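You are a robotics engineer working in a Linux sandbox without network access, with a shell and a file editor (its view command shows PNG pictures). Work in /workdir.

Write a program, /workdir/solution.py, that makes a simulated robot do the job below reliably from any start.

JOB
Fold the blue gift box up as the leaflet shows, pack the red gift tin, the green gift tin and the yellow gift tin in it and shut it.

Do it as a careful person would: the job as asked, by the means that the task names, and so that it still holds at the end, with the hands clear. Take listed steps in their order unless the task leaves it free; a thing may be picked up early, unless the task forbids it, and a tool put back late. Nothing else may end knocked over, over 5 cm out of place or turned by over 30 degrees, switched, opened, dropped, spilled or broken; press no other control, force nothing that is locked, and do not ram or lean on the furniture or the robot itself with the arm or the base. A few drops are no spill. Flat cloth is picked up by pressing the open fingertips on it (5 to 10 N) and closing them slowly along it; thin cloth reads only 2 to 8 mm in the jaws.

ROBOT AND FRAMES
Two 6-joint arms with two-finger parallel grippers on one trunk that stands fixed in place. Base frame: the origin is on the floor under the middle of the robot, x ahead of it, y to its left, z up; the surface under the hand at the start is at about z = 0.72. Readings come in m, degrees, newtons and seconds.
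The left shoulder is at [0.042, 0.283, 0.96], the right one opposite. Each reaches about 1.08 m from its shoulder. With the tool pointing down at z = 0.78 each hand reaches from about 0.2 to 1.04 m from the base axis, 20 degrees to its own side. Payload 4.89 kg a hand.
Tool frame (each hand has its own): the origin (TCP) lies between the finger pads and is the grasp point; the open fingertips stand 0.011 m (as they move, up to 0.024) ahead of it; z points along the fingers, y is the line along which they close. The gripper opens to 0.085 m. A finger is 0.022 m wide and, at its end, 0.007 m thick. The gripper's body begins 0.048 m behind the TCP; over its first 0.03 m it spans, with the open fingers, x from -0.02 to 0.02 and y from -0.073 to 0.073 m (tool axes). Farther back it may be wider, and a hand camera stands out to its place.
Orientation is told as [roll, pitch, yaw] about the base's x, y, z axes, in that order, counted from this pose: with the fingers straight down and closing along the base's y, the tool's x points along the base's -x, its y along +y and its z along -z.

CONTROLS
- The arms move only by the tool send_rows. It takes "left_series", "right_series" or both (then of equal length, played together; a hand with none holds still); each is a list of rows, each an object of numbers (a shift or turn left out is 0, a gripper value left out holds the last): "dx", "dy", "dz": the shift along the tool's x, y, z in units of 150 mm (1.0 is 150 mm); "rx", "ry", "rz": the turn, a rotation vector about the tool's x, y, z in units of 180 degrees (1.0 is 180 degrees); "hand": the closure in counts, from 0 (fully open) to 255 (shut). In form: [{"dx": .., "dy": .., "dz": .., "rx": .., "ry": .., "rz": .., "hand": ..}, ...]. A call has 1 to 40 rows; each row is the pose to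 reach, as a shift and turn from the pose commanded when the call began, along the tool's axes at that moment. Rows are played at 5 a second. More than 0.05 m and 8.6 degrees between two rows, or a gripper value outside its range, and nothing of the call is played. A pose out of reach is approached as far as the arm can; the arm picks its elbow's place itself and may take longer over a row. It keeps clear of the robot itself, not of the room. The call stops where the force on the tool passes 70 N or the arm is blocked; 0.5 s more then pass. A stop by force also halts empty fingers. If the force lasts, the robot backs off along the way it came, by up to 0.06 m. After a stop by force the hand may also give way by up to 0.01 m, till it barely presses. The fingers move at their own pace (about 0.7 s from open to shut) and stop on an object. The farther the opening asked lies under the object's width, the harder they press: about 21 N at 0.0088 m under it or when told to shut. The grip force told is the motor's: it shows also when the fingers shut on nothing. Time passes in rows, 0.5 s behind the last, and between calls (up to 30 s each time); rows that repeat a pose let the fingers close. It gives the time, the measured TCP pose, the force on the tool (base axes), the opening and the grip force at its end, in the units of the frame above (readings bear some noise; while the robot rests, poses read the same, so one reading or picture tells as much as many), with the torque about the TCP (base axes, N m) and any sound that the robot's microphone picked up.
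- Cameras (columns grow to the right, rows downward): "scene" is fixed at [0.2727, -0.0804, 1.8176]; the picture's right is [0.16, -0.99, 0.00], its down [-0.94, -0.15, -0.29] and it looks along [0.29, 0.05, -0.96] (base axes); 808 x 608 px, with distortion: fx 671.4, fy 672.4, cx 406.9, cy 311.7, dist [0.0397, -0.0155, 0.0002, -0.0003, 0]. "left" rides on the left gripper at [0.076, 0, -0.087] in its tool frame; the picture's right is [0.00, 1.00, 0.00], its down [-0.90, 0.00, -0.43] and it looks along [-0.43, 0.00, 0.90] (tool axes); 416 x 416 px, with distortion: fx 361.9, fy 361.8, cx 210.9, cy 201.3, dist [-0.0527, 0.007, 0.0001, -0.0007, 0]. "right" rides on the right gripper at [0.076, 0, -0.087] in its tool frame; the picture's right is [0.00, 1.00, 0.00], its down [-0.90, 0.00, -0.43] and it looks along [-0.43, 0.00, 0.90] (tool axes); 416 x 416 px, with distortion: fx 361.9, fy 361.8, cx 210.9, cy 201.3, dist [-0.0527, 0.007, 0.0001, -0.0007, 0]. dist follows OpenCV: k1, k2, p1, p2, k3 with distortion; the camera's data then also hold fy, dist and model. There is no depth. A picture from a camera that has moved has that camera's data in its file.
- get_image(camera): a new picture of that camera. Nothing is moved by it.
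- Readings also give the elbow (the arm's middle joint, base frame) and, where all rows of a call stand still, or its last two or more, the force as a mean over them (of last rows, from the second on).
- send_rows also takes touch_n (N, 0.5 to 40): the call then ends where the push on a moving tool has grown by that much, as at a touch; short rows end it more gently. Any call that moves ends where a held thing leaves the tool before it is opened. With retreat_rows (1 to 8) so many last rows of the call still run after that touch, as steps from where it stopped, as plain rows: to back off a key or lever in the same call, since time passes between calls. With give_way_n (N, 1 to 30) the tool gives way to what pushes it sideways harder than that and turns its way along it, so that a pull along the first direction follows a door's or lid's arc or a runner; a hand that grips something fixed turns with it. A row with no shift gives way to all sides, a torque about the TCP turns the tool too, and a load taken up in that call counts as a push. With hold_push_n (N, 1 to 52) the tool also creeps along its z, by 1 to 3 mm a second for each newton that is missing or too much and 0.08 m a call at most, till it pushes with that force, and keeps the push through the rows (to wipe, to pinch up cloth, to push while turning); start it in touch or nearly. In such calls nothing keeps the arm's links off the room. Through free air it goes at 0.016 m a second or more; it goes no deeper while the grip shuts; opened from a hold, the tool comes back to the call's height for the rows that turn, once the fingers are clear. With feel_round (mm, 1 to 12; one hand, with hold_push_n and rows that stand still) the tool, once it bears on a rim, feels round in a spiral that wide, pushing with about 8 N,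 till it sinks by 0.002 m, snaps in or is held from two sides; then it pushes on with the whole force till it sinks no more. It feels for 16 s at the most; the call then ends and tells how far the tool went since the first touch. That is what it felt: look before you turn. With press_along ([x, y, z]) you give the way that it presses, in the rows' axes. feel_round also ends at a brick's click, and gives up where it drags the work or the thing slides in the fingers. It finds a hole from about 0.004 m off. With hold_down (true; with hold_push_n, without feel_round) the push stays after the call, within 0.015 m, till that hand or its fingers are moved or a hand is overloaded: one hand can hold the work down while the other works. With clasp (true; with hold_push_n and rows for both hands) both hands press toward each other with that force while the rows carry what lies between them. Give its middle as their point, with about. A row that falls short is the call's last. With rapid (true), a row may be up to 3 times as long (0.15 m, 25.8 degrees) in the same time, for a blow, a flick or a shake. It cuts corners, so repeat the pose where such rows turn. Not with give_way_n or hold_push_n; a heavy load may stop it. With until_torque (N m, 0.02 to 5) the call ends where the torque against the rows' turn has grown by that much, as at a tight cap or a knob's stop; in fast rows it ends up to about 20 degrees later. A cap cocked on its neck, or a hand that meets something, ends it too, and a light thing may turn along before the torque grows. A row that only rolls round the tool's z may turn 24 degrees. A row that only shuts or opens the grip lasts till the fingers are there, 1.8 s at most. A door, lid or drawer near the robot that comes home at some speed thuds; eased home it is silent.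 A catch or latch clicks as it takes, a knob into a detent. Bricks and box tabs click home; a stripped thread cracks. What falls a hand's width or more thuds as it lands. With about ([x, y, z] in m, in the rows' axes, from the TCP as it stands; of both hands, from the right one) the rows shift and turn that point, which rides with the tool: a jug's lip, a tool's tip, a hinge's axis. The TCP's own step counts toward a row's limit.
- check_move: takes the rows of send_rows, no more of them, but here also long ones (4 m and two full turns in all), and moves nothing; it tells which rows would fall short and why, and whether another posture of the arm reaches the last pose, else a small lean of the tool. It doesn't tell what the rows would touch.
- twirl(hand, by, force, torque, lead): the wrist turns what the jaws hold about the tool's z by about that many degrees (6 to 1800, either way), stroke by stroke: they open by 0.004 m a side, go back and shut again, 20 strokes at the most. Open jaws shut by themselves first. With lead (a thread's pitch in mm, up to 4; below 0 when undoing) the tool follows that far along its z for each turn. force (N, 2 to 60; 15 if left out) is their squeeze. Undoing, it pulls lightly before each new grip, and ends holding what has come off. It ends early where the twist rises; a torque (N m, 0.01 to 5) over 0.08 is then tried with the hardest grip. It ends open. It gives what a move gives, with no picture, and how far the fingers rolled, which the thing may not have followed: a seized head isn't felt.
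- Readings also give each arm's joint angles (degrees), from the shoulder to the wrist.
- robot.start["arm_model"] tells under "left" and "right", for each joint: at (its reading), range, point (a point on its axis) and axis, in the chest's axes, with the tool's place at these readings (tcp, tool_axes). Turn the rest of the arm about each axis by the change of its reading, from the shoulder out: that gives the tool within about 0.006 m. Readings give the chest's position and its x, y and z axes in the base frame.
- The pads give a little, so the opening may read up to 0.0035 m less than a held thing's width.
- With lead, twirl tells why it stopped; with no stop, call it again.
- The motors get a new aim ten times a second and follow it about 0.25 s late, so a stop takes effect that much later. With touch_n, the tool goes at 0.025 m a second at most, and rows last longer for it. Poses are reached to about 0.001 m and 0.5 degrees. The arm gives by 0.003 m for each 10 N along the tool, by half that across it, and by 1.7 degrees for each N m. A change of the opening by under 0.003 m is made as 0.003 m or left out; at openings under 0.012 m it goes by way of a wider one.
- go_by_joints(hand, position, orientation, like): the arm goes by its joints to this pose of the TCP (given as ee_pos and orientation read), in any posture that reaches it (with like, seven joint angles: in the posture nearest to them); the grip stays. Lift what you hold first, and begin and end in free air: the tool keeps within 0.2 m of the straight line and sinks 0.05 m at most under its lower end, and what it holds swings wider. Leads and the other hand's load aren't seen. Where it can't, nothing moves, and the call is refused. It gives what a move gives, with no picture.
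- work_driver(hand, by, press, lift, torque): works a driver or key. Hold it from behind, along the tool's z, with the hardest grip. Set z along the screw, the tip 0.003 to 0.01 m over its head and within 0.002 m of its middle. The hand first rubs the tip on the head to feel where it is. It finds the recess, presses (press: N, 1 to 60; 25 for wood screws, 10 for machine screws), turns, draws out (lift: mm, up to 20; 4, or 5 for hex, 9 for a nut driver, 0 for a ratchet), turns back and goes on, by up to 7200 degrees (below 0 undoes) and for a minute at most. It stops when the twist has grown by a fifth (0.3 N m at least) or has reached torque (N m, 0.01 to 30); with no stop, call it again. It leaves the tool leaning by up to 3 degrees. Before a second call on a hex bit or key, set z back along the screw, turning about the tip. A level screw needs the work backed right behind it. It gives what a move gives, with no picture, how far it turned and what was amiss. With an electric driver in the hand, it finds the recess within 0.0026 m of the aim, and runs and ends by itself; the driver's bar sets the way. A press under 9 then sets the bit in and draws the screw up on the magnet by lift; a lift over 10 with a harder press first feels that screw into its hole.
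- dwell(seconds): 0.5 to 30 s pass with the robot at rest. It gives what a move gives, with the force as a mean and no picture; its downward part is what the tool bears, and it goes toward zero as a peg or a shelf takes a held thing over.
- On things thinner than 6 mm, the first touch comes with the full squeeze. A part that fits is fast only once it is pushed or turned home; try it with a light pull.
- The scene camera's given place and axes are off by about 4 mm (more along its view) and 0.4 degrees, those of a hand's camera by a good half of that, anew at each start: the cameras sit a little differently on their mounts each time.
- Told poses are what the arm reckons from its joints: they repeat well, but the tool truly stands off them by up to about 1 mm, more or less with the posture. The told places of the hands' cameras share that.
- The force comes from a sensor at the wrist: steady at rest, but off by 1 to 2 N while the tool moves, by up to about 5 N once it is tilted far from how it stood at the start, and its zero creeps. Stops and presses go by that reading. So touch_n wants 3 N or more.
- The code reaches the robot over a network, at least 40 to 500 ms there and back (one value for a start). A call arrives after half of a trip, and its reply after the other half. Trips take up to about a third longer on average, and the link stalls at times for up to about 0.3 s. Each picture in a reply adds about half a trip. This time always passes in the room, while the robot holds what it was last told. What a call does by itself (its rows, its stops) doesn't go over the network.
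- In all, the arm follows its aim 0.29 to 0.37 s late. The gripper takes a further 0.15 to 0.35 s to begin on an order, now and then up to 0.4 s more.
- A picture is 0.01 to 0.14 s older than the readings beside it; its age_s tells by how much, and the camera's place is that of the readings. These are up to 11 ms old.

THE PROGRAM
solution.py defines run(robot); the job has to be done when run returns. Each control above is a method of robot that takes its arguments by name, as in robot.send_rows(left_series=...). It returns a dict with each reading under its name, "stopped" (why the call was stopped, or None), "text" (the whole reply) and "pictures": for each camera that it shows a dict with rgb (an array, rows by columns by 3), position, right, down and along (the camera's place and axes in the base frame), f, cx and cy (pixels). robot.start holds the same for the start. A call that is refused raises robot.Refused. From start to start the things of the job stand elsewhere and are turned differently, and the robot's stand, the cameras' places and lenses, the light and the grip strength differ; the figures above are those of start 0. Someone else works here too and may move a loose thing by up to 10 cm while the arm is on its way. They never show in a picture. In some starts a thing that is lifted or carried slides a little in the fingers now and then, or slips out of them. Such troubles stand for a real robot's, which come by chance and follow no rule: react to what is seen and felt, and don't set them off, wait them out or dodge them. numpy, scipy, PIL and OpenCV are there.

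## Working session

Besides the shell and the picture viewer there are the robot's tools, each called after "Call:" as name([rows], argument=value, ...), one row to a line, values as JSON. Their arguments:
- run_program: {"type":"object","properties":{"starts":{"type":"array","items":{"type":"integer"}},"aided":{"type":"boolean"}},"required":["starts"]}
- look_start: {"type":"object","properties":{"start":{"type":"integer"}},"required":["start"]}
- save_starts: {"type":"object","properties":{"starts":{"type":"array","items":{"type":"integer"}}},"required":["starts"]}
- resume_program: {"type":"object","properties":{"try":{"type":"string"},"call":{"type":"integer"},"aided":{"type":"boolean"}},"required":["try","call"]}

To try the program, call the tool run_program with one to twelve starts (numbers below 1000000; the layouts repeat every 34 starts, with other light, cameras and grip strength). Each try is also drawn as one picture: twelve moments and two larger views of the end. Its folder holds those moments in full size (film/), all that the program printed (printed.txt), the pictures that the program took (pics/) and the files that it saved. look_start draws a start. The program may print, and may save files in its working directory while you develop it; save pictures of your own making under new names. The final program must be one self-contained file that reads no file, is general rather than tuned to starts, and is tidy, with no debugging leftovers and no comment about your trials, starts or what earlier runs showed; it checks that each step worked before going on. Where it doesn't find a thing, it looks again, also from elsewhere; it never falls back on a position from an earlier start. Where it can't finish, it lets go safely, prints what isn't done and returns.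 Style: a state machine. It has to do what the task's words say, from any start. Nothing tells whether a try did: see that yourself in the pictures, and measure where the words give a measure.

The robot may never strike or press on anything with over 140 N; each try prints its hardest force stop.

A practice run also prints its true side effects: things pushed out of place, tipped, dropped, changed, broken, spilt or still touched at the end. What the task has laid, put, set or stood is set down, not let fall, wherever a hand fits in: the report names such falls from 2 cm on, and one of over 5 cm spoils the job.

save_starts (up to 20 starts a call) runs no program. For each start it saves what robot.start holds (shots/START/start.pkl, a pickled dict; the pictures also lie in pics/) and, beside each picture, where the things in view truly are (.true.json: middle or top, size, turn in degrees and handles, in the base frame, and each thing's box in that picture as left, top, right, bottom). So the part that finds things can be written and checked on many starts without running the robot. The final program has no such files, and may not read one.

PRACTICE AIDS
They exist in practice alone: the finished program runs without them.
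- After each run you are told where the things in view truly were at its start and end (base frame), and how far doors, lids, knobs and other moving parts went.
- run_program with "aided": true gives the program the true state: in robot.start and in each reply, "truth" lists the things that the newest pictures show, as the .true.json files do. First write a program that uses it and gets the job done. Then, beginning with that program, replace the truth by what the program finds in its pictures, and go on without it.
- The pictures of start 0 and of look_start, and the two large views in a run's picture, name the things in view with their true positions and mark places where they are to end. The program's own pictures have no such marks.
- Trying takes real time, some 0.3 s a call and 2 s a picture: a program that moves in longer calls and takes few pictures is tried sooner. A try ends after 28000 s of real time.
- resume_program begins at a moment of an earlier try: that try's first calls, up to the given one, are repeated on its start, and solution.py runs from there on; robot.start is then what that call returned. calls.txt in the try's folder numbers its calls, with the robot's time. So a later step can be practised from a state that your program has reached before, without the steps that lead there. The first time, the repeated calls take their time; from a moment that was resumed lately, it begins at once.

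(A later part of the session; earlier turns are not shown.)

```bash
cd /workdir/dev; cat p1_motion.py p2_model.py
```

```text
import collections
import contextlib
import itertools
import math
import re

import cv2
import numpy as np
from scipy import optimize
from scipy.spatial.transform import Rotation

TABLE = 0.72
HAND = {-1: "left", 1: "right"}
LEFT, RIGHT = -1, 1
DOWN = np.diag([-1.0, 1.0, -1.0])
FAST, STEADY, SLOW = 45, 15, 6          # mm for each row
WIDEST = 85


class Setback(Exception):
    """A step did not go as planned."""


class OutOfReach(Setback):
    """A hand fell short of its pose."""


def sin(degrees):
    return math.sin(math.radians(degrees))


def cos(degrees):
    return math.cos(math.radians(degrees))


def wrap(degrees, period=360.0):
    return (degrees + period / 2) % period - period / 2


def turn_matrix(degrees):
    return np.array([[cos(degrees), -sin(degrees)], [sin(degrees), cos(degrees)]])


def sweep(first, last, step=8.0):
    """Evenly spaced values from first to last."""
    return np.linspace(first, last, max(2, math.ceil(abs(last - first) / step) + 1))


# ---------------------------------------------------------------- moving the hands
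# A waypoint is [x, y, z of the fingertips' middle (m), spin, lean to +x, lean to +y (degrees),
# opening (mm), pace (mm a row)]. At spin 0 the hand's camera is on the robot's side.

def tip_ahead(opening):
    """How far the fingertips stand ahead of the TCP (m)."""
    return (math.sqrt(57.5 ** 2 - (opening / 2 - 5.7) ** 2) - 33.0) / 1000


def turn_of(spin, lean_x, lean_y):
    return Rotation.from_rotvec([-lean_y, lean_x, 0.0], degrees=True) * Rotation.from_euler("z", spin, degrees=True)


def spin_and_lean(turn, near):
    """Splits a rotation into the spin next to near and the lean."""
    up = turn.apply([0.0, 0.0, 1.0])
    lean = up[:2] / max(np.hypot(*up[:2]), 1e-9) * math.degrees(math.acos(min(1.0, up[2])))
    spin = (turn_of(0.0, *lean).inv() * turn).as_rotvec(degrees=True)[2]
    return near + wrap(spin - near), *lean


def tool_pose(way):
    axes = turn_of(*way[3:6]).as_matrix() @ DOWN
    return way[:3] - axes[:, 2] * tip_ahead(way[6]), axes


class Frame:
    """A level frame on the table, in mm: u to the right, v away from the robot at turn 0."""

    def __init__(self, x, y, turn, mirror=1):
        self.origin, self.turn, self.mirror = np.array([x, y], float), turn, mirror
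        self.axes = turn_matrix(turn) @ np.array([[0.0, 1.0], [-mirror, 0.0]])

    def side(self, side):
        """The same frame with u toward that side's hand."""
        return Frame(*self.origin, self.turn, side)

    def world(self, points):
        points = np.asarray(points, float) / 1000
        flat = self.origin + points[..., :2] @ self.axes.T
        return flat if points.shape[-1] == 2 else np.concatenate([flat, TABLE + points[..., 2:]], -1)

    def local(self, xy):
        return (np.asarray(xy)[..., :2] - self.origin) @ self.axes * 1000

    def at(self, u, v, z, spin=0.0, lean=(0.0, 0.0), opening=0.0, pace=STEADY):
        return np.array([*self.world([u, v, z]), self.turn + self.mirror * spin,
                         *self.axes @ lean, opening, pace])

    def swung(self, way, point, axis, degrees):
        """A waypoint turned about a line of this frame."""
        centre = self.world(point)
        turn = Rotation.from_rotvec((self.world(np.add(point, axis)) - centre) * 1000 * self.mirror * degrees,
                                    degrees=True)
        return np.array([*centre + turn.apply(way[:3] - centre),
                         *spin_and_lean(turn * turn_of(*way[3:6]), way[3]), *way[6:]])


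class Arms:
    """Plays waypoint paths as rows and keeps track of the commanded poses."""

    def __init__(self, robot):
        self.robot, self.reply = robot, robot.start
        self.way = {side: self.measured(side) for side in HAND}
        self.clicks = 0

    def reading(self, side, name):
        return np.array(self.reply[f"{HAND[side]}_{name}"], float)

    def opening(self, side):
        return float(self.reading(side, "width")) * 1000

    def measured(self, side, opening=None):
        """The measured pose as a waypoint."""
        turn = Rotation.from_euler("xyz", self.reading(side, "orientation"), degrees=True)
        joints = self.reading(side, "joint angles")
        opening = min(self.opening(side), WIDEST) if opening is None else opening
        return np.array([*self.reading(side, "ee_pos") - turn.apply([0.0, 0.0, tip_ahead(opening)]),
                         *spin_and_lean(turn, side * (joints[0] - joints[6])), opening, FAST])

    def resume(self, side):
        """Takes a hand's pose anew from the readings if it has come to differ from the commanded one."""
        way = self.measured(side, self.way[side][6])
        if np.linalg.norm(way[:3] - self.way[side][:3]) > 0.003 and np.linalg.norm(self.reading(side, "force")) < 6:
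            self.way[side] = way

    def like(self, side, dz=0.0, z=None, opening=None, pace=STEADY):
        """The present waypoint with another height (mm) or opening."""
        way = self.way[side].copy()
        way[2] = way[2] + dz / 1000 if z is None else TABLE + z / 1000
        way[6] = way[6] if opening is None else opening
        way[7] = pace
        return way

    def rows_between(self, first, last):
        (p0, r0), (p1, r1) = tool_pose(first), tool_pose(last)
        turn = np.linalg.norm([last[3] - first[3], np.hypot(*(last[4:6] - first[4:6]))])
        turn = max(turn, math.degrees(Rotation.from_matrix(r0.T @ r1).magnitude()))
        return max(1, math.ceil(np.linalg.norm(p1 - p0) * 1000 / last[7] - 0.01), math.ceil(turn / 7.8))

    def go(self, paths, carrying=False, **options):
        """Plays {side: [waypoints]} together. A hand that only lost touch with the card goes on."""
        tracks = {side: [] for side in paths}
        now = {side: self.way[side] for side in paths}
        for index in range(max(map(len, paths.values()))):
            goal = {side: path[min(index, len(path) - 1)] for side, path in paths.items()}
            count = max(self.rows_between(now[side], goal[side]) for side in paths)
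            for side in paths:
                tracks[side] += list(np.linspace(now[side], goal[side], count + 1)[1:])
            now = goal
        for first in range(0, max(map(len, tracks.values())), 40):
            part = {side: track[first:first + 40] for side, track in tracks.items()}
            series = {f"{HAND[side]}_series": self.as_rows(side, track) for side, track in part.items()}
            self.reply = self.robot.send_rows(**series, **options)
            self.clicks += "click" in self.reply["text"]
            short = re.search(r"out of reach.*?row (\d+).*?short by ([\d.]+) m", self.reply["text"])
            stopped = self.reply["stopped"] or short and short[0]
            if not stopped:
                self.way.update({side: track[-1] for side, track in part.items()})
                continue
            row = re.search(r"row (\d+)", stopped)
            row = first + (int(row[1]) - 1 if row else 0)
            if self.reply["stopped"]:
                rest = {side: tracks[side][row:] if side in tracks else [self.way[side]] for side in HAND}
                self.way = {side: self.measured(side, rest[side][0][6]) for side in HAND}
                if "left the tool" in stopped and not carrying:
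                    return self.go(rest, **options)
            else:
                self.way.update({side: self.measured(side, track[row][6]) for side, track in tracks.items()})
                if float(short[2]) < 0.012:
                    return self.go({side: track[row + 1:] for side, track in tracks.items()}, carrying, **options)
                raise OutOfReach(stopped)
            raise Setback(f"a move was stopped: {stopped}")

    def move(self, side, *ways, **options):
        return self.go({side: ways}, **options)

    def as_rows(self, side, track):
        origin, axes = tool_pose(self.way[side])
        rows = []
        for way in track:
            position, turned = tool_pose(way)
            shift = axes.T @ (position - origin) / 0.15
            turn = Rotation.from_matrix(axes.T @ turned).as_rotvec() / math.pi
            row = dict(zip(("dx", "dy", "dz", "rx", "ry", "rz"), map(float, [*shift, *turn])))
            rows.append({**row, "hand": float(np.clip(255 * (1 - way[6] / WIDEST), 0, 255))})
        return rows


# ---------------------------------------------------------------- the box and the tins (mm)
# The blank lies inside up in its own frame: u to the right, v toward the lid. Every crease folds upward.

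CARD = 1.6
BASE_U, BASE_V = 115.8, 66.1
WALL_U, WALL, WALL_TOP = 113.4, 52.0, 4.8
LID_U, LID, FLAP = 107.4, 129.7, 46.9
WALL_FACE = BASE_U + 1.5
RIM = WALL + CARD / 2
TIN_LENGTH, TIN_WIDTH, TIN_HEIGHT, TIN_CORNER = 102.0, 54.0, 22.0, 14.0
ALONG_U, ALONG_V, UPRIGHT = np.eye(3)


def arc(centre, radius, first, last):
    return [(centre[0] + radius * cos(angle), centre[1] + radius * sin(angle)) for angle in sweep(first, last, 23)]


def both_halves(half):
    """An outline that is symmetric about its panel's middle line."""
    return half + [(out, -across) for out, across in half[::-1]]


class Panel:
    """A rigid piece of the blank. Its outline is given as (out from its crease, across)."""

    def __init__(self, parent, crease, outward, across, outline):
        self.parent, self.crease = parent, np.array([*crease, CARD / 2])
        self.axis = np.cross([*outward, 0], UPRIGHT)
        self.outline = crease + np.array(outline, float) @ np.array([outward, across])


def blank_panels():
    lid_v = BASE_V + WALL
    wall = [(0, WALL_U), (WALL, WALL_U)]
    panels = {
        "base": Panel(None, (0, -BASE_V), (0, 1), (1, 0), both_halves([(0, BASE_U), (2 * BASE_V, BASE_U)])),
        "front": Panel("base", (0, -BASE_V), (0, -1), (1, 0), both_halves(wall + arc((WALL, 0), 10.5, 90, 170))),
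        "back": Panel("base", (0, BASE_V), (0, 1), (1, 0), both_halves(wall)),
        "lid": Panel("back", (0, lid_v), (0, 1), (1, 0), both_halves([(0, LID_U), (LID, LID_U)])),
        "flap": Panel("lid", (0, lid_v + LID), (0, 1), (1, 0),
                      both_halves([(0, 103.4)] + arc((FLAP - 20, 83.4), 20, 90, 0)))}
    ear = [(0, 2), (0, 51), (36.6, 48.4), (61.8, 35.4), (61.8, 6), (58.6, 2.2)]
    wing = [(0, 1.5), (6.6, 3), (15, 8.7), (20, 13.7), (27.4, 23.7), (38.2, 43.7), (44, 57), (44, 110), (0, 126)]
    for side, name in HAND.items():
        def beside(parent, u, v, outline, across=1):
            return Panel(parent, (side * u, v), (side, 0), (0, across), outline)

        panels[f"{name} front ear"] = beside("front", WALL_U, -BASE_V, ear, -1)
        panels[f"{name} back ear"] = beside("back", WALL_U, BASE_V, ear)
        panels[f"{name} wing"] = beside("lid", LID_U, lid_v, wing)
        panels[f"{name} outer"] = beside("base", BASE_U, 0, both_halves([(0, 65.5), (WALL, 65.5)]))
        panels[f"{name} top"] = beside(f"{name} outer", BASE_U + WALL, 0, both_halves([(0, 63.5), (WALL_TOP, 63.5)]))
        panels[f"{name} inner"] = beside(f"{name} top", BASE_U + WALL + WALL_TOP, 0,
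                                         both_halves([(0, 63.2), (50.5, 60.3)]))
    return panels


class Blank:
    """The panels, with points along their outlines and a map of which panel lies where when flat."""

    CORNER = np.array([-240, -130])

    def __init__(self):
        self.panels = blank_panels()
        self.labels = np.full((440, 480), -1, np.int16)
        points, normals, owners = [], [], []
        for index, panel in enumerate(self.panels.values()):
            outline = panel.outline
            cv2.fillPoly(self.labels, [np.int32((outline - self.CORNER) * 16)], index, shift=4)
            clockwise = np.sign(cv2.contourArea(np.float32(outline), oriented=True))
            for first, last in zip(outline, np.roll(outline, -1, 0)):
                step = last - first
                count = round(np.hypot(*step) / 6)
                points += [first + step * (i + 0.5) / count for i in range(count)]
                normals += [clockwise * np.array([step[1], -step[0]]) / np.hypot(*step)] * count
                owners += [index] * count
        self.owners = np.array(owners)
        self.points = np.pad(points, ((0, 0), (0, 1)), constant_values=CARD / 2)
        self.normals = np.pad(normals, ((0, 0), (0, 1)))
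        self.cut = self.label_at(self.points + 2 * self.normals) < 0

    def label_at(self, points):
        column, row = np.moveaxis(np.rint(np.clip(points[..., :2] - self.CORNER, 0, [479, 439])).astype(int), -1, 0)
        return self.labels[row, column]

    def folded(self, frame, angles):
        """For each panel, the turn and shift that take it from the flat blank to the base frame (mm)."""
        level = np.eye(3)
        level[:2, :2] = frame.axes
        placed = {None: (level, frame.world((0, 0, 0)) * 1000)}
        for name, panel in self.panels.items():
            turn, shift = placed[panel.parent]
            fold = cv2.Rodrigues(panel.axis * math.radians(angles.get(name, 0.0)))[0]
            placed[name] = turn @ fold, shift + turn @ (panel.crease - fold @ panel.crease)
        return [np.array(part) for part in zip(*list(placed.values())[1:])]

    def placed(self, turns, shifts, index, points):
        """Where points come to lie that belong with these outline points."""
        return np.einsum("nij,nj->ni", turns[self.owners[index]], points) + shifts[self.owners[index]]

    def first_hit(self, turns, shifts, eye, points):
        """How far before each point the line of sight first meets a panel; -inf where it meets none."""
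        distance = np.linalg.norm(points - eye, axis=1)
        start = np.einsum("pji,pj->pi", turns, eye - shifts)[:, None]
        along = np.einsum("pji,nj->pni", turns, (points - eye) / distance[:, None])
        reach = (CARD / 2 - start[..., 2]) / np.where(along[..., 2] == 0, 1e-9, along[..., 2])
        hit = self.label_at(start + reach[..., None] * along) == np.arange(len(turns))[:, None]
        return np.where(hit & (reach > 0), distance - reach, -np.inf).max(0)


BLANK = Blank()
```

```bash
cd /workdir/dev; cat p3_fold.py
```

```text
# ---------------------------------------------------------------- the strokes
# Paths are given in the box's frame, seen from the working hand: u points to that hand's side.

CLEAR = 260             # height (mm) at which a hand passes over the standing lid
INWARD = -90            # spin with the camera toward the other hand
OUTWARD = 90
GRIP = TIN_WIDTH - 10   # opening asked on a tin
CARRY = 40              # height of the fingertips at which a held tin passes over the others
OVER_WALL = 76          # the same for the box's walls


def tip_height(lean):
    """Height of the fingertips' middle when their lowest edge lies on the card."""
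    return CARD + 11 * abs(sin(lean))


def push_point(hinge, toward, angle, reach, stand_off):
    """(along, z) of a point that lies behind a panel which has turned by angle about its hinge."""
    return (hinge + toward * (reach * cos(angle) + stand_off * sin(angle)),
            CARD / 2 + reach * sin(angle) - stand_off * cos(angle))


class Moves:
    """The strokes of the job, for the box and the table's edge as they were last seen."""

    def __init__(self, arms):
        self.arms, self.box, self.table = arms, None, None

    def edge_v(self, side, u):
        """Where the table's edge passes under the box at this u."""
        return -self.table.local(self.box.side(side).world((u, 0)))[1] / cos(self.box.turn - self.table.turn)

    def watch(self, side):
        """Where a hand waits, with the whole box in its camera's view."""
        square = Frame(*self.box.origin, self.table.turn)
        return square.side(side).at(195, -60, 285, lean=(16, -11), pace=FAST)

    def overlook(self, side, u=330, v=20, spin=0):
        """A pose high over the table."""
        return self.table.side(side).at(u, v, 330, spin, (10, -4), pace=FAST)

    def hold(self, side, u=52, v=3, lean=(22, -7), spin=OUTWARD, opening=0.0):
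        """Presses the box onto the table with the fingertips."""
        def over(height, pace, out=0):
            return self.box.side(side).at(u + out, v, tip_height(lean[0] if spin else lean[1]) + height, spin, lean, opening, pace)

        self.arms.move(side, over(100, FAST, 30), over(65, 30, 5), over(8, 20), over(-8, 5))

    def let_go(self, side):
        self.arms.move(side, self.arms.like(side, dz=15, pace=SLOW), self.arms.like(side, z=100, pace=30), self.watch(side))

    def slide(self, frames, reach):
        """Presses both hands on the card, that far to either side of the first frame, and takes it through the rest."""
        def on(frame, side, height, pace=STEADY):
            return frame.side(side).at(reach, 0, tip_height(22) + height, OUTWARD, (22, -7), pace=pace)

        first, last = frames[0], frames[-1]
        self.arms.go({side: [on(first, side, 100, FAST), on(first, side, 10, 25), on(first, side, -5, 5),
                             *[on(frame, side, -5) for frame in (*frames, last)],
                             on(last, side, 10, SLOW), on(last, side, 110, 30)] for side in HAND})

    def behind_lid(self, angle, pace=STEADY, more_u=0):
        u, reach, stand_off, spin, *lean = (np.interp(angle, [40, 88, 125], column) for column in (
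            [88, 88, 20], [120, 110, 95], [12, 10, 7], [-70, -20, 0], [75, 55, 25], [0, 28, 22]))
        return self.box.side(LEFT).at(u + more_u, *push_point(BASE_V, 1, angle, reach, stand_off), spin, lean, pace=pace)

    def raise_back(self):
        """Rocks the base over the table's edge so that the lid rises, gets a finger under it and stands it up."""
        arms, behind = self.arms, self.behind_lid
        edge = self.edge_v(RIGHT, 65)
        self.hold(RIGHT, 65, edge + 7, (30, 0), OUTWARD, 60)
        flat = arms.way[RIGHT]
        rock = [self.box.side(RIGHT).swung(flat, (0, edge, 0), ALONG_U, angle) for angle in sweep(0, 30, 4)]
        start = behind(34, 30, 100)
        arms.go({RIGHT: [flat, *rock], LEFT: [start + [0, 0, 0.08, 0, 0, 0, 0, 15], start]})
        arms.move(LEFT, behind(34, 25))
        arms.move(RIGHT, *rock[::-1])
        arms.move(LEFT, *map(behind, sweep(34, 92)), behind(92))
        arms.move(LEFT, *[behind(angle, 25) for angle in sweep(92, 34)], behind(34, 30, 170), self.watch(LEFT))
        self.let_go(RIGHT)

    def fold_back(self, angle):
        """Overfolds the back wall so that it springs back to nearly upright."""
        arms, behind, at = self.arms, self.behind_lid, self.box.side(LEFT).at
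        self.hold(RIGHT, 156, self.edge_v(RIGHT, 156) + 8, (52, 0), INWARD, 36)
        above = at(0, 36, 44, 0, (20, 15), pace=STEADY)
        under = np.clip(angle - 10, 22, 34)
        arms.move(LEFT, behind(under, FAST, 170), behind(under, 30), *map(behind, sweep(under, 130)), above, at(0, 34, 28, 0, (20, 0), pace=8), *[at(0, 34, 8, 0, (20, 0), pace=4)] * 2)
        arms.move(LEFT, at(0, 30, 28, 0, (20, 5), pace=10), *[behind(angle, 25) for angle in sweep(138, 72, 12)], behind(72, 30, 170), self.watch(LEFT))
        self.let_go(RIGHT)

    def fold_front(self):
        """Lifts the overhanging front wall from below and overfolds it."""
        def tip(v, z, lean=33, pace=STEADY):
            return self.box.side(LEFT).at(65, v - 11 * cos(lean), z - 11 * sin(lean), 180, (10, -lean), pace=pace)

        def behind(angle, pace=8, reach=42):
            return tip(*push_point(-BASE_V, -1, angle, reach, CARD / 2), np.interp(angle, [70, 130], [33, 18]), pace)

        self.hold(RIGHT, 55, 12, (14, -16), 0)
        self.arms.move(LEFT, tip(-128, 90, 20, FAST), tip(-130, 0, 22, 25), tip(-118, -30, 26), tip(-106, -30, 27), tip(-104, -12, pace=7),
                       *map(behind, sweep(0, 130, 12)), tip(-18, 40, 8, SLOW), *[tip(-10, 13, 8, 4)] * 2)
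        self.arms.move(LEFT, tip(-18, 40, 8, 10), *[behind(angle, STEADY) for angle in sweep(130, 75, 18)], behind(75, STEADY, 100), self.watch(LEFT))
        self.let_go(RIGHT)

    def fold_ear(self, side, toward, wall_angle):
        """Sweeps the ear of the front (toward = -1) or back (1) wall far in, so that it springs back to square."""
        up = np.array([0, toward * cos(wall_angle), sin(wall_angle)])
        inward = np.array([0, -toward * sin(wall_angle), cos(wall_angle)])
        root = np.array([WALL_U, toward * BASE_V, CARD / 2]) + 26 * up

        def behind(angle, pace=12, reach=44, lift=0):
            along, normal = cos(angle) * ALONG_U + sin(angle) * inward, cos(angle) * inward - sin(angle) * ALONG_U
            stand_off = 11 * abs(cos(angle)) + 6 * abs(sin(angle))
            return self.box.side(side).at(*root + reach * along - stand_off * normal + lift * UPRIGHT,
                                          lean=(42, np.interp(angle, [-20, 30, 120], leans)), pace=pace)

        if toward < 0:
            leans = 16, 5, 10
            approach = [behind(-20, FAST, 80, 90), behind(-80, 30, 48, 45)]
        else:
            leans = 0, 0, -22
            approach = [behind(0, FAST, 150, 80), behind(-45, 30, 110, 40), behind(-80, 25, 75)]
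        self.arms.move(side, *approach, behind(-80, STEADY),
                       *map(behind, sweep(-65, 152, 15)), behind(152))
        self.arms.move(side, *[behind(angle, 20) for angle in sweep(152, 65, 25)], behind(50, 25, 65, 20),
                       behind(25, 30, 130, 70))

    def crease_side(self, side):
        """Scoops up an overhanging side, takes its inner wall and bends the top of the wall with a twist."""
        at = self.box.side(side).at
        edge = self.edge_v(side, 220) - 30

        def fork(outer, inner, v=-8.0, opening=0.0, reach=28, off=0.0, pace=8):
            u, z = np.sum([push_point(BASE_U, 1, outer, WALL, 0), push_point(0, 1, (outer + inner) / 2, WALL_TOP, 0),
                           push_point(0, 1, inner, reach, off), (0, -CARD)], 0)
            return at(u, v, z, lean=(90 - inner, 0), opening=opening, pace=pace)

        def scoop(u, z, pace=STEADY):
            return at(u - 20 * cos(56), edge, z + 20 * sin(56), lean=(56, -8), opening=40, pace=pace)

        self.arms.move(side, scoop(260, 80, FAST), scoop(250, 5, 25), scoop(235, -7), scoop(203, -22), scoop(203, -5),
                       fork(25, 34, edge, 40, off=-17), fork(34, 34, edge, 40, off=-19),
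                       fork(34, 34, opening=16, off=-7), *[fork(34, 34)] * 4)
        self.arms.move(side, *[fork(np.interp(inner, [34, 100], [34, 12]), inner) for inner in sweep(34, 128, 7.7)], fork(12, 128))
        self.arms.move(side, *[fork(outer, np.interp(outer, [12, 70], [128, 125])) for outer in sweep(12, 70, 10)], fork(70, 125))
        self.arms.move(side, *[fork(outer, outer + 57) for outer in sweep(68, 36, 7.7)], *[fork(36, 93, opening=40)] * 3,
                       fork(36, 93, opening=40, reach=75, pace=STEADY))

    def press_ears(self, side):
        """Presses both ears of a side down, which stands the front and back walls upright and holds the box."""
        def over(u, z, opening, pace):
            return self.box.side(side).at(u, -2, z, OUTWARD, (14, 0), opening, pace)

        self.arms.move(side, over(135, 110, 52, FAST), over(123, 70, 52, 20), over(123, 54, 52, 8), over(121, 45, 38, 4), over(106, 41, 32, 4), over(106, 34, 27, 4))

    def astride_wall(self, side, outer, inner, pace=SLOW):
        """The pose with one fingertip at each of these points (u, z)."""
        (u, z), (du, dz) = np.add(outer, inner) / 2, np.subtract(outer, inner)
        return self.box.side(side).at(u, -4, z, lean=(math.degrees(math.atan2(-dz, du)), -4), opening=math.hypot(du, dz), pace=pace)

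    def raise_side(self, side):
        """One finger stands the outer wall up while the other comes to lie over the inner wall."""
        def behind(angle, reach=38, pace=8):
            outer = push_point(BASE_U, 1, angle, reach, 1)
            return self.astride_wall(side, outer, np.add(outer, (-80 * cos(50), 80 * sin(50))), pace)

        self.arms.move(side, behind(50, 125, 25), behind(14, 85, STEADY), behind(15, 50), *map(behind, sweep(35, 88, 12)),
                       self.astride_wall(side, (WALL_FACE, 37), (86, 86)), self.astride_wall(side, (WALL_FACE, 37), (84, 68)))

    def roll_side(self, side):
        """The inner finger tucks the inner wall down over the ears, and the jaws close on the double wall."""
        astride = self.astride_wall
        self.arms.move(side, astride(side, (WALL_FACE, 35), (82, 45)), astride(side, (WALL_FACE, 28), (82, 28)),
                       astride(side, (WALL_FACE, 22), (94, 22), 4), astride(side, (WALL_FACE + 3, 20), (104, 20), 4))
        self.arms.move(side, *[self.box.side(side).at(WALL_U, -4, 19, lean=(0, -4), pace=4)] * 4)

    def drag(self, side, v):
        """The hand that grips a side wall draws the box that much farther from the robot."""
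        self.box = Frame(*self.box.world((0, v)), self.box.turn)
        self.arms.move(side, self.box.side(side).at(WALL_U, -4, 19, lean=(0, -4), pace=10))

    def lock_side(self, side):
        """Leans the hand till its palm bears on the top of the wall. The jaws bring the tabs over their slots, and as
        they open again the palm drives them home."""
        arms, at = self.arms, self.box.side(side).at

        def astride(z, opening=0.0, pace=3):
            return at(WALL_U, 47, z, lean=(0, -53), opening=opening, pace=pace)

        heard = arms.clicks
        arms.move(side, *[at(WALL_U, -4, 19, lean=(0, -4), opening=15)] * 5, at(WALL_U, 18, 23, lean=(0, -30), opening=15, pace=SLOW),
                  astride(31, 15, SLOW))
        for depth in (2, -2, -5):
            arms.move(side, astride(20, 15, SLOW), *[astride(20)] * 5, astride(depth), astride(depth))
            arms.move(side, *[astride(depth, 14)] * 5, astride(depth - 2, 14))
            if arms.clicks > heard:
                break
        arms.move(side, *[arms.like(side, opening=20)] * 3, astride(31, 20, SLOW), at(WALL_U, 5, 28, lean=(0, -15), opening=20, pace=STEADY))
        return arms.clicks > heard

    def leave_wall(self, side):
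        self.arms.move(side, self.arms.like(side, z=85, pace=20), self.watch(side))

    def flap_grip(self, side, lid, fold=0.0, opening=0.0, reach=19, pace=10):
        """The pose of a hand that holds the tuck flap, with the lid that far from shut and the flap folded so far."""
        lean = lid - 90 - fold
        upright = self.box.side(side).at(40 + 0.2 * reach, BASE_V + 3, RIM + LID + reach, OUTWARD, (11, 0), opening, pace)
        folded = self.box.side(side).swung(upright, (0, BASE_V + 3, RIM + LID), ALONG_U, fold)
        return self.box.side(side).swung(folded, (0, BASE_V + 3, RIM), ALONG_U, 90 - lid)

    def pinch_lid(self, side, lid, fold=0.0):
        """Takes the standing lid by its tuck flap."""
        self.arms.move(side, self.flap_grip(side, lid, fold, 75, 80, FAST),
                       self.flap_grip(side, lid, fold, 75, pace=20), *[self.flap_grip(side, lid, fold)] * 5)

    def release_lid(self, side):
        arms = self.arms
        arms.move(side, *[arms.like(side, opening=50)] * 4, arms.like(side, z=CLEAR, opening=50, pace=25), self.watch(side))

    def fold_wing(self, side, lid_angle=87, most=172):
        """Sweeps a wing of the standing lid far in, so that it springs back to nearly square."""
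        root = np.array([LID_U, BASE_V + 125 * cos(lid_angle), 125])

        def behind(angle, pace=10, reach=30, lift=0):
            along, normal = cos(angle) * ALONG_U - sin(angle) * ALONG_V, -cos(angle) * ALONG_V - sin(angle) * ALONG_U
            stand_off = 11 * abs(cos(angle)) + 6 * abs(sin(angle))
            return self.box.side(side).at(*root + reach * along - stand_off * normal + lift * UPRIGHT,
                                          lean=(50, np.interp(angle, [30, 120], [0, -20])), pace=pace)

        self.arms.move(side, behind(0, FAST, 140, 30), behind(-25, 25, 80), behind(-40, STEADY, 36), *map(behind, sweep(-20, most, 15)), behind(most))
        self.arms.move(side, *[behind(angle, 20) for angle in sweep(most, 65, 25)], behind(50, 25, 65, 10), behind(25, 30, 130, 30))

    def fold_flap(self, lid, fold, most=138):
        """The right hand, which holds the tuck flap, lays the lid back and overfolds the flap."""
        arms, grip = self.arms, self.flap_grip
        arms.move(RIGHT, *[grip(RIGHT, angle, np.interp(angle, [lid, 168], [fold, 83])) for angle in sweep(lid, 168, 5)],
                  *[grip(RIGHT, 168, fold) for fold in sweep(85, most, 7)], grip(RIGHT, 168, most))
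        arms.move(RIGHT, *[grip(RIGHT, 168, fold) for fold in sweep(most, 76, 7)], *[grip(RIGHT, angle, 76) for angle in sweep(168, 112, 6)])
        arms.move(RIGHT, *[grip(RIGHT, 112, 76, 30)] * 4, grip(RIGHT, 112, 76, 30, 70, STEADY))
        arms.move(RIGHT, arms.like(RIGHT, z=CLEAR, pace=30))

    def shut_lid(self):
        """The right hand lowers the lid and tucks its flap in behind the front wall; the left one backs the box."""
        arms, at = self.arms, self.box.side(RIGHT).at

        def on_lid(angle, reach, off=CARD):
            return np.array([BASE_V - reach * cos(angle) + off * sin(angle), RIM + reach * sin(angle) + off * cos(angle)])

        def on_flap(angle, fold, reach=27):
            return on_lid(angle, LID + reach * cos(fold) + CARD * sin(fold), -reach * sin(fold) + CARD * cos(fold))

        def astride(rear, front, pace=SLOW):
            (v, z), (dv, dz) = (rear + front) / 2, rear - front
            return at(5, v, z, OUTWARD, (8, math.degrees(math.atan2(-dz, dv))), math.hypot(dv, dz), pace)

        def lowering(angle, pace=10):
            rear, lean = on_lid(angle, LID - 36), np.interp(angle, [30, 70], [8, 0])
            if angle > 80:
                rear = on_lid(angle, LID) - (0, np.interp(angle, [80, 130], [35, 16]))
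            return astride(rear, rear - 84 * np.array([cos(lean), sin(lean)]), pace)

        def tucking(angle, fold, reach=27):
            return astride(on_lid(angle, LID - 36), on_flap(angle, fold, reach), 3)

        def pressing(angle):
            rear = on_lid(angle, LID - 36)
            return astride(rear, rear - 66 * np.array([cos(10), sin(10)]))

        def backing(gap, z, pace):
            return self.box.side(LEFT).at(-2 + max(0, z - 28), BASE_V + 12 + gap, z, lean=(45, 4), pace=pace)

        above = lowering(142, FAST) + [0, 0, 0.11, 0, 0, 0, 0, 0]
        arms.move(RIGHT, above, lowering(142, STEADY), *map(lowering, sweep(136, 60, 6)))
        arms.move(RIGHT, *map(lowering, sweep(60, 30, 5)))
        arms.move(LEFT, self.box.side(LEFT).at(230, 90, 130, lean=(45, 4), pace=FAST), backing(20, 90, FAST), backing(15, 28, 20), backing(1, 28, SLOW))
        arms.move(RIGHT, *[tucking(30, 72)] * 2, tucking(29, 85), tucking(28, 97), *[tucking(27, 108)] * 2)
        arms.move(RIGHT, tucking(22, 108), tucking(17, 106, 24), tucking(13, 101, 19), *[tucking(10, 96, 14)] * 2)
        arms.move(RIGHT, *[pressing(9)] * 3, *map(pressing, sweep(9, 0, 3)))
        arms.go({LEFT: [backing(15, 28, STEADY), backing(20, 90, 25), self.watch(LEFT)], RIGHT: [arms.like(RIGHT, dz=20), arms.like(RIGHT, z=100)]})

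    def press_lid(self):
        at = self.box.side(RIGHT).at
        self.arms.move(RIGHT, at(0, -48, 95, pace=30), at(0, -48, 64, pace=10), *[at(0, -48, 46, pace=3)] * 2)
        self.arms.move(RIGHT, at(0, -48, 64, pace=SLOW), at(0, -48, 110, pace=30), self.watch(RIGHT))

    def spread(self, side):
        """Opens the jaws between two packed tins, which pushes them apart to make room for the third."""
        def between(z, opening, pace):
            return self.box.at(0, 4, z, lean=(0, -10), opening=opening, pace=pace)

        self.arms.move(side, between(100, 0, FAST), between(36, 0, 20))
        self.arms.move(side, between(12, 0, SLOW), touch_n=8)
        self.arms.move(side, *[between(12, opening, 8) for opening in sweep(14, 66, 7)],
                       *[between(12, 66, 8)] * 2, *[between(12, 50, 8)] * 2, between(100, 50, 20))

    def over_tin(self, frame, z, opening=GRIP, pace=STEADY):
        return frame.at(0, 0, z, lean=(0, -10), opening=opening, pace=pace)

    def in_box(self, tin):
        return np.all(np.abs(self.box.local(tin.origin)) < (BASE_U, BASE_V))

    def take_tin(self, side, tin):
        arms, over = self.arms, self.over_tin
        opening = 63 if self.in_box(tin) else 74
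        arms.move(side, over(tin, 110, opening), over(tin, 34 + 50 * self.in_box(tin), opening, 25))
        arms.move(side, over(tin, 9, opening, SLOW), touch_n=8)
        arms.move(side, *[over(tin, 9)] * 4)
        if abs(arms.opening(side) - TIN_WIDTH) > 4:
            raise Setback("the jaws missed the tin")

    def way_to_box(self, side, tin, place):
        """The way of a held tin round the standing lid and over a side wall, till it is above its place."""
        def beside(u, v, z):
            return self.box.side(side).at(u, v, z, lean=(0, -10), opening=GRIP, pace=25)

        if self.in_box(tin):
            return [self.over_tin(tin, CARRY), self.over_tin(place, CARRY)]
        (u, v), last_u = self.box.side(side).local(tin.origin), self.box.side(side).local(place.origin)[0]
        way = [self.over_tin(tin, CARRY), *[beside(245, 130, CARRY)] * int(u < 245 and v > 130)]
        return way + [beside(255, -30, CARRY), beside(210, -35, CARRY), beside(175, -35, OVER_WALL),
                      beside(last_u, -35, OVER_WALL), self.over_tin(place, OVER_WALL)]

    def carry(self, side, way, place, floor=0.0):
        """Takes the held tin along a way and lowers it, by feel, till it is just above the floor at its place."""
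        arms = self.arms
        arms.move(side, arms.like(side, dz=9, pace=SLOW), *way, carrying=True)
        arms.move(side, self.over_tin(place, floor + 16, pace=SLOW), carrying=True, touch_n=7)

    def set_down(self, side, place, floor=0.0):
        arms, over = self.arms, self.over_tin
        arms.move(side, over(place, floor + 8, pace=4), carrying=True)
        arms.move(side, *[over(place, floor + 8, 61)] * 4, over(place, 30, 61, 8), over(place, 120, 61, 25))
```

```bash
cd /workdir/dev; cat p4_eyes.py
```

```text
# ---------------------------------------------------------------- seeing
# What is known of the box is a dict: "x", "y" (mm) and "turn" of its frame, the angle of each crease by its
# panel's name, and under (camera, 0 to 5) the small error of each camera's mount (mm, degrees).

CAMERAS = ("scene", "left", "right")
MOUNT_SPREAD = {(camera, index): size * (1.0 if camera == "scene" else 0.55)
                for camera in CAMERAS for index, size in enumerate((3, 3, 5, 0.35, 0.35, 0.35))}
POSE_SPREAD = {"x": 30, "y": 30, "turn": 10}
# First and last hue, and the saturation that all of a tin's patch has and that its core has.
TIN_COLOURS = {"red": (335, 378, 0.2, 0.35), "green": (66, 180, 0.11, 0.22), "yellow": (33, 62, 0.4, 0.5)}


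def frame_of(known):
    return Frame(known["x"] / 1000, known["y"] / 1000, known["turn"])


class Picture:
    """A camera's picture, with its colours scaled so that the table is white."""

    def __init__(self, camera, data):
        self.camera, self.data = camera, data
        rgb = cv2.GaussianBlur(np.float32(data["rgb"]), (0, 0), 0.6)
        dimmest = rgb.min(2)
        self.rgb = rgb / np.median(rgb[dimmest > 0.8 * np.percentile(dimmest, 92)], axis=0)
        red, green, blue = cv2.split(self.rgb)
        self.shade = np.log(green + blue + 0.05)
        self.pale = (red - 0.6 * blue) / 0.4            # 1 on the table and on cut edges, below 0 on blue card
        self.hue, self.saturation, self.value = cv2.split(cv2.cvtColor(self.rgb, cv2.COLOR_RGB2HSV))
        self.blue = (red < 0.65 * blue) & (red < 0.5) & (blue > 0.12)
        self.bare = (self.saturation < 0.17) & (self.value > 0.55)

    def pose(self, known):
        mount = np.array([known.get((self.camera, index), 0.0) for index in range(6)])
        axes = np.array([self.data[name] for name in ("right", "down", "along")], float)
        return 1000 * np.array(self.data["position"]) + mount[:3] @ axes, cv2.Rodrigues(np.radians(mount[3:]))[0] @ axes

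    def project(self, known, points):
        """Pixels of points in the base frame (mm)."""
        eye, axes = self.pose(known)
        x, y, depth = np.moveaxis((points - eye) @ axes.T, -1, 0)
        x, y = x / np.maximum(depth, 1), y / np.maximum(depth, 1)
        k1, k2, p1, p2, k3 = self.data.get("dist", [0] * 5)
        r2 = np.minimum(x * x + y * y, 1.5)
        radial = 1 + r2 * (k1 + r2 * (k2 + r2 * k3))
        x, y = x * radial + 2 * p1 * x * y + p2 * (r2 + 2 * x * x), y * radial + p1 * (r2 + 2 * y * y) + 2 * p2 * x * y
        return np.stack([self.data["f"] * x + self.data["cx"], self.data.get("fy", self.data["f"]) * y + self.data["cy"]], -1)

    def on_level(self, known, pixels, height=0.0):
        """Roughly where the lines of sight through pixels meet a level above the table (mm)."""
        eye, axes = self.pose(known)
        rays = (np.asarray(pixels) - (self.data["cx"], self.data["cy"])) / self.data["f"] @ axes[:2] + axes[2]
        return eye[:2] + rays[..., :2] * (1000 * TABLE + height - eye[2]) / np.minimum(rays[..., 2:], -1e-3)

    def sample(self, layer, pixels, outside=np.nan):
        pixels = np.float32(pixels)
        return cv2.remap(np.float32(layer), pixels[..., 0], pixels[..., 1], cv2.INTER_LINEAR, borderValue=outside)

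    def from_above(self, known, layer, points, outside=np.nan):
        """A layer's values at a grid of points (m) on the table."""
        points = np.pad(points, ((0, 0), (0, 0), (0, 1)), constant_values=TABLE)
        return self.sample(layer, self.project(known, points * 1000), outside)

    def edges(self, known, panels=tuple(BLANK.panels)):
        """The outline points of these panels that are in view and at which the card ends: their indices, their
        places on the card's near face when flat, their pixels and the outward direction in the picture."""
        turns, shifts = BLANK.folded(frame_of(known), known)
        eye = self.pose(known)[0]
        index = np.flatnonzero(np.isin(list(BLANK.panels), panels)[BLANK.owners])
        facing = np.sign(np.einsum("pi,pi->p", turns[..., 2], eye - shifts))
        flat = BLANK.points[index] + np.outer(facing[BLANK.owners[index]], UPRIGHT * CARD / 2)
        normal = BLANK.normals[index]
        point, beyond, along = (BLANK.placed(turns, shifts, index, flat + step)
                                for step in (0, 4 * normal, np.cross(normal, UPRIGHT)))
        pixel = self.project(known, point)
        outward = (self.project(known, along) - pixel) @ [[0, 1], [-1, 0]]
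        outward *= np.sign(np.sum(outward * (self.project(known, beyond) - pixel), 1))[:, None]
        outward /= np.linalg.norm(outward, axis=1, keepdims=True) + 1e-9
        seen = ((BLANK.first_hit(turns, shifts, eye, point) < 3)
                & (BLANK.cut[index] | np.isinf(BLANK.first_hit(turns, shifts, eye, beyond)))
                & np.all((pixel > 3) & (pixel < np.array(self.pale.shape[::-1]) - 4), 1))
        return index[seen], flat[seen], pixel[seen], outward[seen]

    def find_edges(self, pixel, outward, reach):
        """Looks along each direction for where the blue ends: how far off that is (pixels), and how clearly."""
        if not len(pixel):
            return np.zeros(0), np.zeros(0)
        steps = np.arange(-reach - 1.5, reach + 1.75, 0.5)
        pale = np.minimum(self.sample(self.pale, pixel[:, None] + steps[:, None] * outward[:, None]), 1.0)
        rise = np.nan_to_num((pale[:, 4:] - pale[:, :-4]) * (np.minimum(pale[:, :-4], np.roll(pale, 1, 1)[:, :-4]) < 0.15))
        steps = steps[2:-2]
        best = np.argmax(rise * np.exp(-0.5 * (steps / (0.8 * reach)) ** 2), 1)
        weight = np.maximum(rise, 0) ** 2 * (np.abs(steps - steps[best, None]) <= 1) + 1e-12
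        return weight @ steps / weight.sum(1), np.clip(rise[np.arange(len(best)), best] / 0.25 - 0.6, 0, 1)

    def contrast(self, pixel, outward, reach):
        """How clearly the card's shade changes across each of these places, from -0.5 to 0.5."""
        if not len(pixel):
            return np.zeros(0)
        lines = pixel[:, None] + np.arange(-reach - 1.5, reach + 1.6)[:, None] * outward[:, None]
        along = (outward @ [[0, 1], [-1, 0]])[:, None]
        shade = np.mean([self.sample(self.shade, lines + step * along) for step in (-2, 0, 2)], 0)
        change = np.nan_to_num(np.abs(shade[:, 3:] - shade[:, :-3]).max(1))
        return self.sample(self.blue, lines, 0).max(1) * (np.clip(change / 0.2, 0, 1) - 0.5)


def fit_box(pictures, known, spread, reaches=(9, 6, 4, 2.5, 2)):
    """Fits the figures named in spread to the edges in the pictures."""
    names, sigma = list(spread), np.array(list(spread.values()), float)
    prior = np.array([0.0 if name in MOUNT_SPREAD else known.get(name, 0.0) for name in names])
    values = np.array([known.get(name, 0.0) for name in names], float)

    def misfit(trial):
        trial = {**known, **dict(zip(names, trial))}
        placing = BLANK.folded(frame_of(trial), trial)
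        return np.concatenate([np.sum((picture.project(trial, BLANK.placed(*placing, index, flat)) - pixel) * outward, 1)
                               for picture, (index, flat, pixel, outward) in zip(pictures, edges)])

    for reach in reaches:
        edges = [picture.edges(known) for picture in pictures]
        off, clear = np.concatenate([picture.find_edges(*edge[2:], reach) for picture, edge in zip(pictures, edges)], 1)
        slopes = np.transpose([misfit(values + step) / 0.05 for step in 0.05 * np.eye(len(names))])
        change = np.zeros(len(names))
        for scale in (reach, reach / 2, reach / 4, reach / 4):
            weighted = slopes.T * clear / (1 + ((slopes @ change - off) / scale) ** 2) ** 2
            change = np.linalg.solve(weighted @ slopes + np.diag(sigma ** -2), weighted @ off + (prior - values) / sigma ** 2)
        values += change
        known = {**known, **dict(zip(names, values))}
    return known


def support(pictures, known):
    """How many outline points show as edges, and how many are in view."""
    off, clear = np.concatenate([picture.find_edges(*picture.edges(known)[2:], 1.5) for picture in pictures], 1)
    return np.sum(clear / (1 + (off / 1.5) ** 2)), len(clear)


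def search_box(pictures, known, table, shift, turn):
    """Poses, within that far of the known one, at which the card covers much blue and little table."""
    inside = BLANK.points - 10 * BLANK.normals
    index = np.flatnonzero(BLANK.label_at(inside) == BLANK.owners)[::6]
    card = BLANK.placed(*BLANK.folded(Frame(0, 0, 0), known), index, inside[index])
    layers = []
    for picture in pictures:
        pixels = np.moveaxis(np.indices(picture.blue.shape)[::-1], 0, -1)
        u, v = np.moveaxis(table.local(picture.on_level(known, pixels) / 1000), -1, 0)
        layers.append(cv2.GaussianBlur(np.float32(picture.blue & (v > 0) & (abs(u) < 500)) - picture.bare, (0, 0), 2))

    def best_by_angle(middle, shift, shift_step, turn, turn_step):
        xs, ys = (sweep(middle[name] - shift, middle[name] + shift, shift_step) for name in "xy")
        places = np.array([(x, y, 0) for x in xs for y in ys])
        found = []
        for angle in sweep(middle["turn"] - turn, middle["turn"] + turn, turn_step):
            points = places[:, None] + turn_of(angle, 0, 0).apply(card)
            score = sum(picture.sample(layer, picture.project(known, points), 0).sum(1) for picture, layer in zip(pictures, layers))
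            found.append((score.max(), dict(zip(POSE_SPREAD, (*places[score.argmax(), :2], wrap(angle))))))
        return [pose for _, pose in sorted(found, key=lambda pair: -pair[0])]

    poses = []
    for pose in best_by_angle(known, shift, 14, turn, 6):
        if len(poses) < 4 and all(abs(wrap(pose["turn"] - other["turn"])) > 20 for other in poses):
            poses.append(best_by_angle(pose, 20, 5, 8, 2)[0])
    return [{**known, **pose} for pose in poses]


def span(name, first, last):
    """The angles among which to seek one crease."""
    return [{name: angle} for angle in sweep(first, last, 2 if name in ("back", "lid") else 4)]


def choose_angles(pictures, known, choices, reach):
    """Of several settings of some creases, the one at which the panels that they carry show best."""
    carried = list(choices[0])
    for name, panel in BLANK.panels.items():
        carried += [name] * (panel.parent in carried)

    def score(angles):
        total = 0.0
        for picture in pictures:
            pixel, outward = picture.edges({**known, **angles}, carried)[2:]
            off, clear = picture.find_edges(pixel, outward, reach + 0.5)
            total += np.sum(0.5 * clear / (1 + (off / (reach + 0.5)) ** 2) + picture.contrast(pixel, outward, reach))
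        return total

    return max(choices, key=score)


def refit_box(pictures, known, table, spread, choices):
    """The box as the pictures show it, sought where it was and wherever else they show much blue."""
    def settle(trial):
        trial = fit_box(pictures, trial, POSE_SPREAD, (12, 8, 5))
        for reach, reaches in ((3, (7, 4, 3)), (1, (3, 2, 2))):
            for angles in choices:
                trial = {**trial, **choose_angles(pictures, trial, angles, reach)}
            trial = fit_box(pictures, trial, spread, reaches)
        return trial

    elsewhere = [trial for trial in search_box(pictures, known, table, 130, 42)[:2]
                 if max(abs(wrap(trial[name] - known[name])) for name in POSE_SPREAD) > 4]
    fits = [settle(trial) for trial in (known, *elsewhere)]
    return max(fits, key=lambda fit: support(pictures, fit)[0] * (1.05 if fit is fits[0] else 1))


def lid_by_print(pictures, known):
    """The lid's crease angle at which the print on its outside coincides in two pictures; None if there is none."""
    lid, index = BLANK.panels["lid"], list(BLANK.panels).index("lid")
    flat = lid.crease + np.stack(np.meshgrid(sweep(-85, 85, 2), sweep(15, 115, 2), [-CARD / 2]), -1)[:, :, 0]
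    layers = [cv2.GaussianBlur(picture.pale, (0, 0), 1.2) for picture in pictures]
    best, found = 0.6, None
    for angle in sweep(36, 96, 1):
        turns, shifts = BLANK.folded(frame_of(known), {**known, "lid": angle})
        views = [picture.sample(layer, picture.project(known, flat @ turns[index].T + shifts[index]))
                 for picture, layer in zip(pictures, layers)]
        views = [view - cv2.blur(np.nan_to_num(view), (9, 9)) for view in views]
        for one, other in itertools.combinations(views, 2):
            both = np.isfinite(one + other)
            if both.mean() > 0.4 and (match := np.corrcoef(one[both], other[both])[0, 1]) > best:
                best, found = match, angle
    return found


def find_edge(picture, known, table, reach):
    """The frame on the table's near edge, sought within reach (mm) of the given one; None if it is not in view."""
    vs = np.arange(-reach, reach + 1.0)
    grid = np.stack(np.meshgrid(np.arange(-480, 480.0, 6), vs), -1)
    most, found = 6, None
    for turn in table.turn + np.arange(-3, 3.1, 0.5):
        turned = Frame(*table.origin, turn)
        pale = np.clip(picture.from_above(known, picture.pale, turned.world(grid)), 0.3, 0.9)
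        rise = np.nansum(np.maximum(pale[4:] - pale[:-4], 0), 1)
        if rise.max() > most:
            peak = (rise > 0.85 * rise.max()) & (abs(np.arange(len(rise)) - np.argmax(rise)) < 4)
            most, found = rise.max(), Frame(*turned.world((0, vs[2:-2][peak].mean())), turn)
    return found


def tin_outline():
    half_u, half_v = TIN_WIDTH / 2 - TIN_CORNER, TIN_LENGTH / 2 - TIN_CORNER
    corners = [arc((u * half_u, v * half_v), TIN_CORNER, first, first + 90)
               for (u, v), first in zip([(1, 1), (-1, 1), (-1, -1), (1, -1)], (0, 90, 180, 270))]
    return np.array([(u, v, z) for corner in corners for u, v in corner for z in (0, TIN_HEIGHT)])


def tin_patches(picture, colour):
    """The pixels of the largest patches of a tin's colour, with their glare and their gold rim."""
    def hued(first, last, saturation):
        return np.uint8(((picture.hue - first) % 360 < last - first) & (picture.saturation > saturation)
                        & (picture.saturation * picture.value > 0.04))

    first, last, faint, strong = TIN_COLOURS[colour]
    own = hued(first, last, faint)
    if colour == "yellow":
        own = cv2.morphologyEx(own, cv2.MORPH_OPEN, np.ones((3, 3)))
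    labels = cv2.connectedComponents(cv2.morphologyEx(own, cv2.MORPH_CLOSE, np.ones((5, 5))))[1]
    for label, count in collections.Counter(labels[hued(first, last, strong) * labels > 0]).most_common(3):
        patch = np.uint8(labels == label)
        rim = 1 + 2 * round(math.sqrt(patch.sum()) / 28 + 0.3)
        if count > 40 and patch.sum() > 120:
            yield np.argwhere(patch | cv2.dilate(patch, np.ones((rim, rim))) & hued(-25, 185, 0.2))[:, ::-1]


def fit_tin(picture, known, pixels):
    """The frame of the flat-lying tin that these pixels show, with v along it, and how badly its outline fits (mm)."""
    ways = np.array([(cos(angle), sin(angle)) for angle in range(0, 360, 10)]).T
    extents, outline = (pixels @ ways).max(0), tin_outline()
    middle = picture.on_level(known, pixels.mean(0), TIN_HEIGHT)
    scale = np.linalg.norm([*middle, 1000 * TABLE] - picture.pose(known)[0]) / picture.data["f"]

    def misfit(pose):
        points = Frame(pose[0] / 1000, pose[1] / 1000, pose[2]).world(outline) * 1000
        excess = ((picture.project(known, points) @ ways).max(0) - extents) * scale
        return excess - np.clip(np.median(excess), 0, 3)            # the rim may be missing from the patch

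    fit = min((optimize.least_squares(misfit, (*middle, turn), loss="soft_l1") for turn in (0, 60, 120)),
              key=lambda fit: fit.cost)
    return Frame(*fit.x[:2] / 1000, wrap(fit.x[2], 180)), float(np.sqrt(np.mean(fit.fun ** 2)))
```

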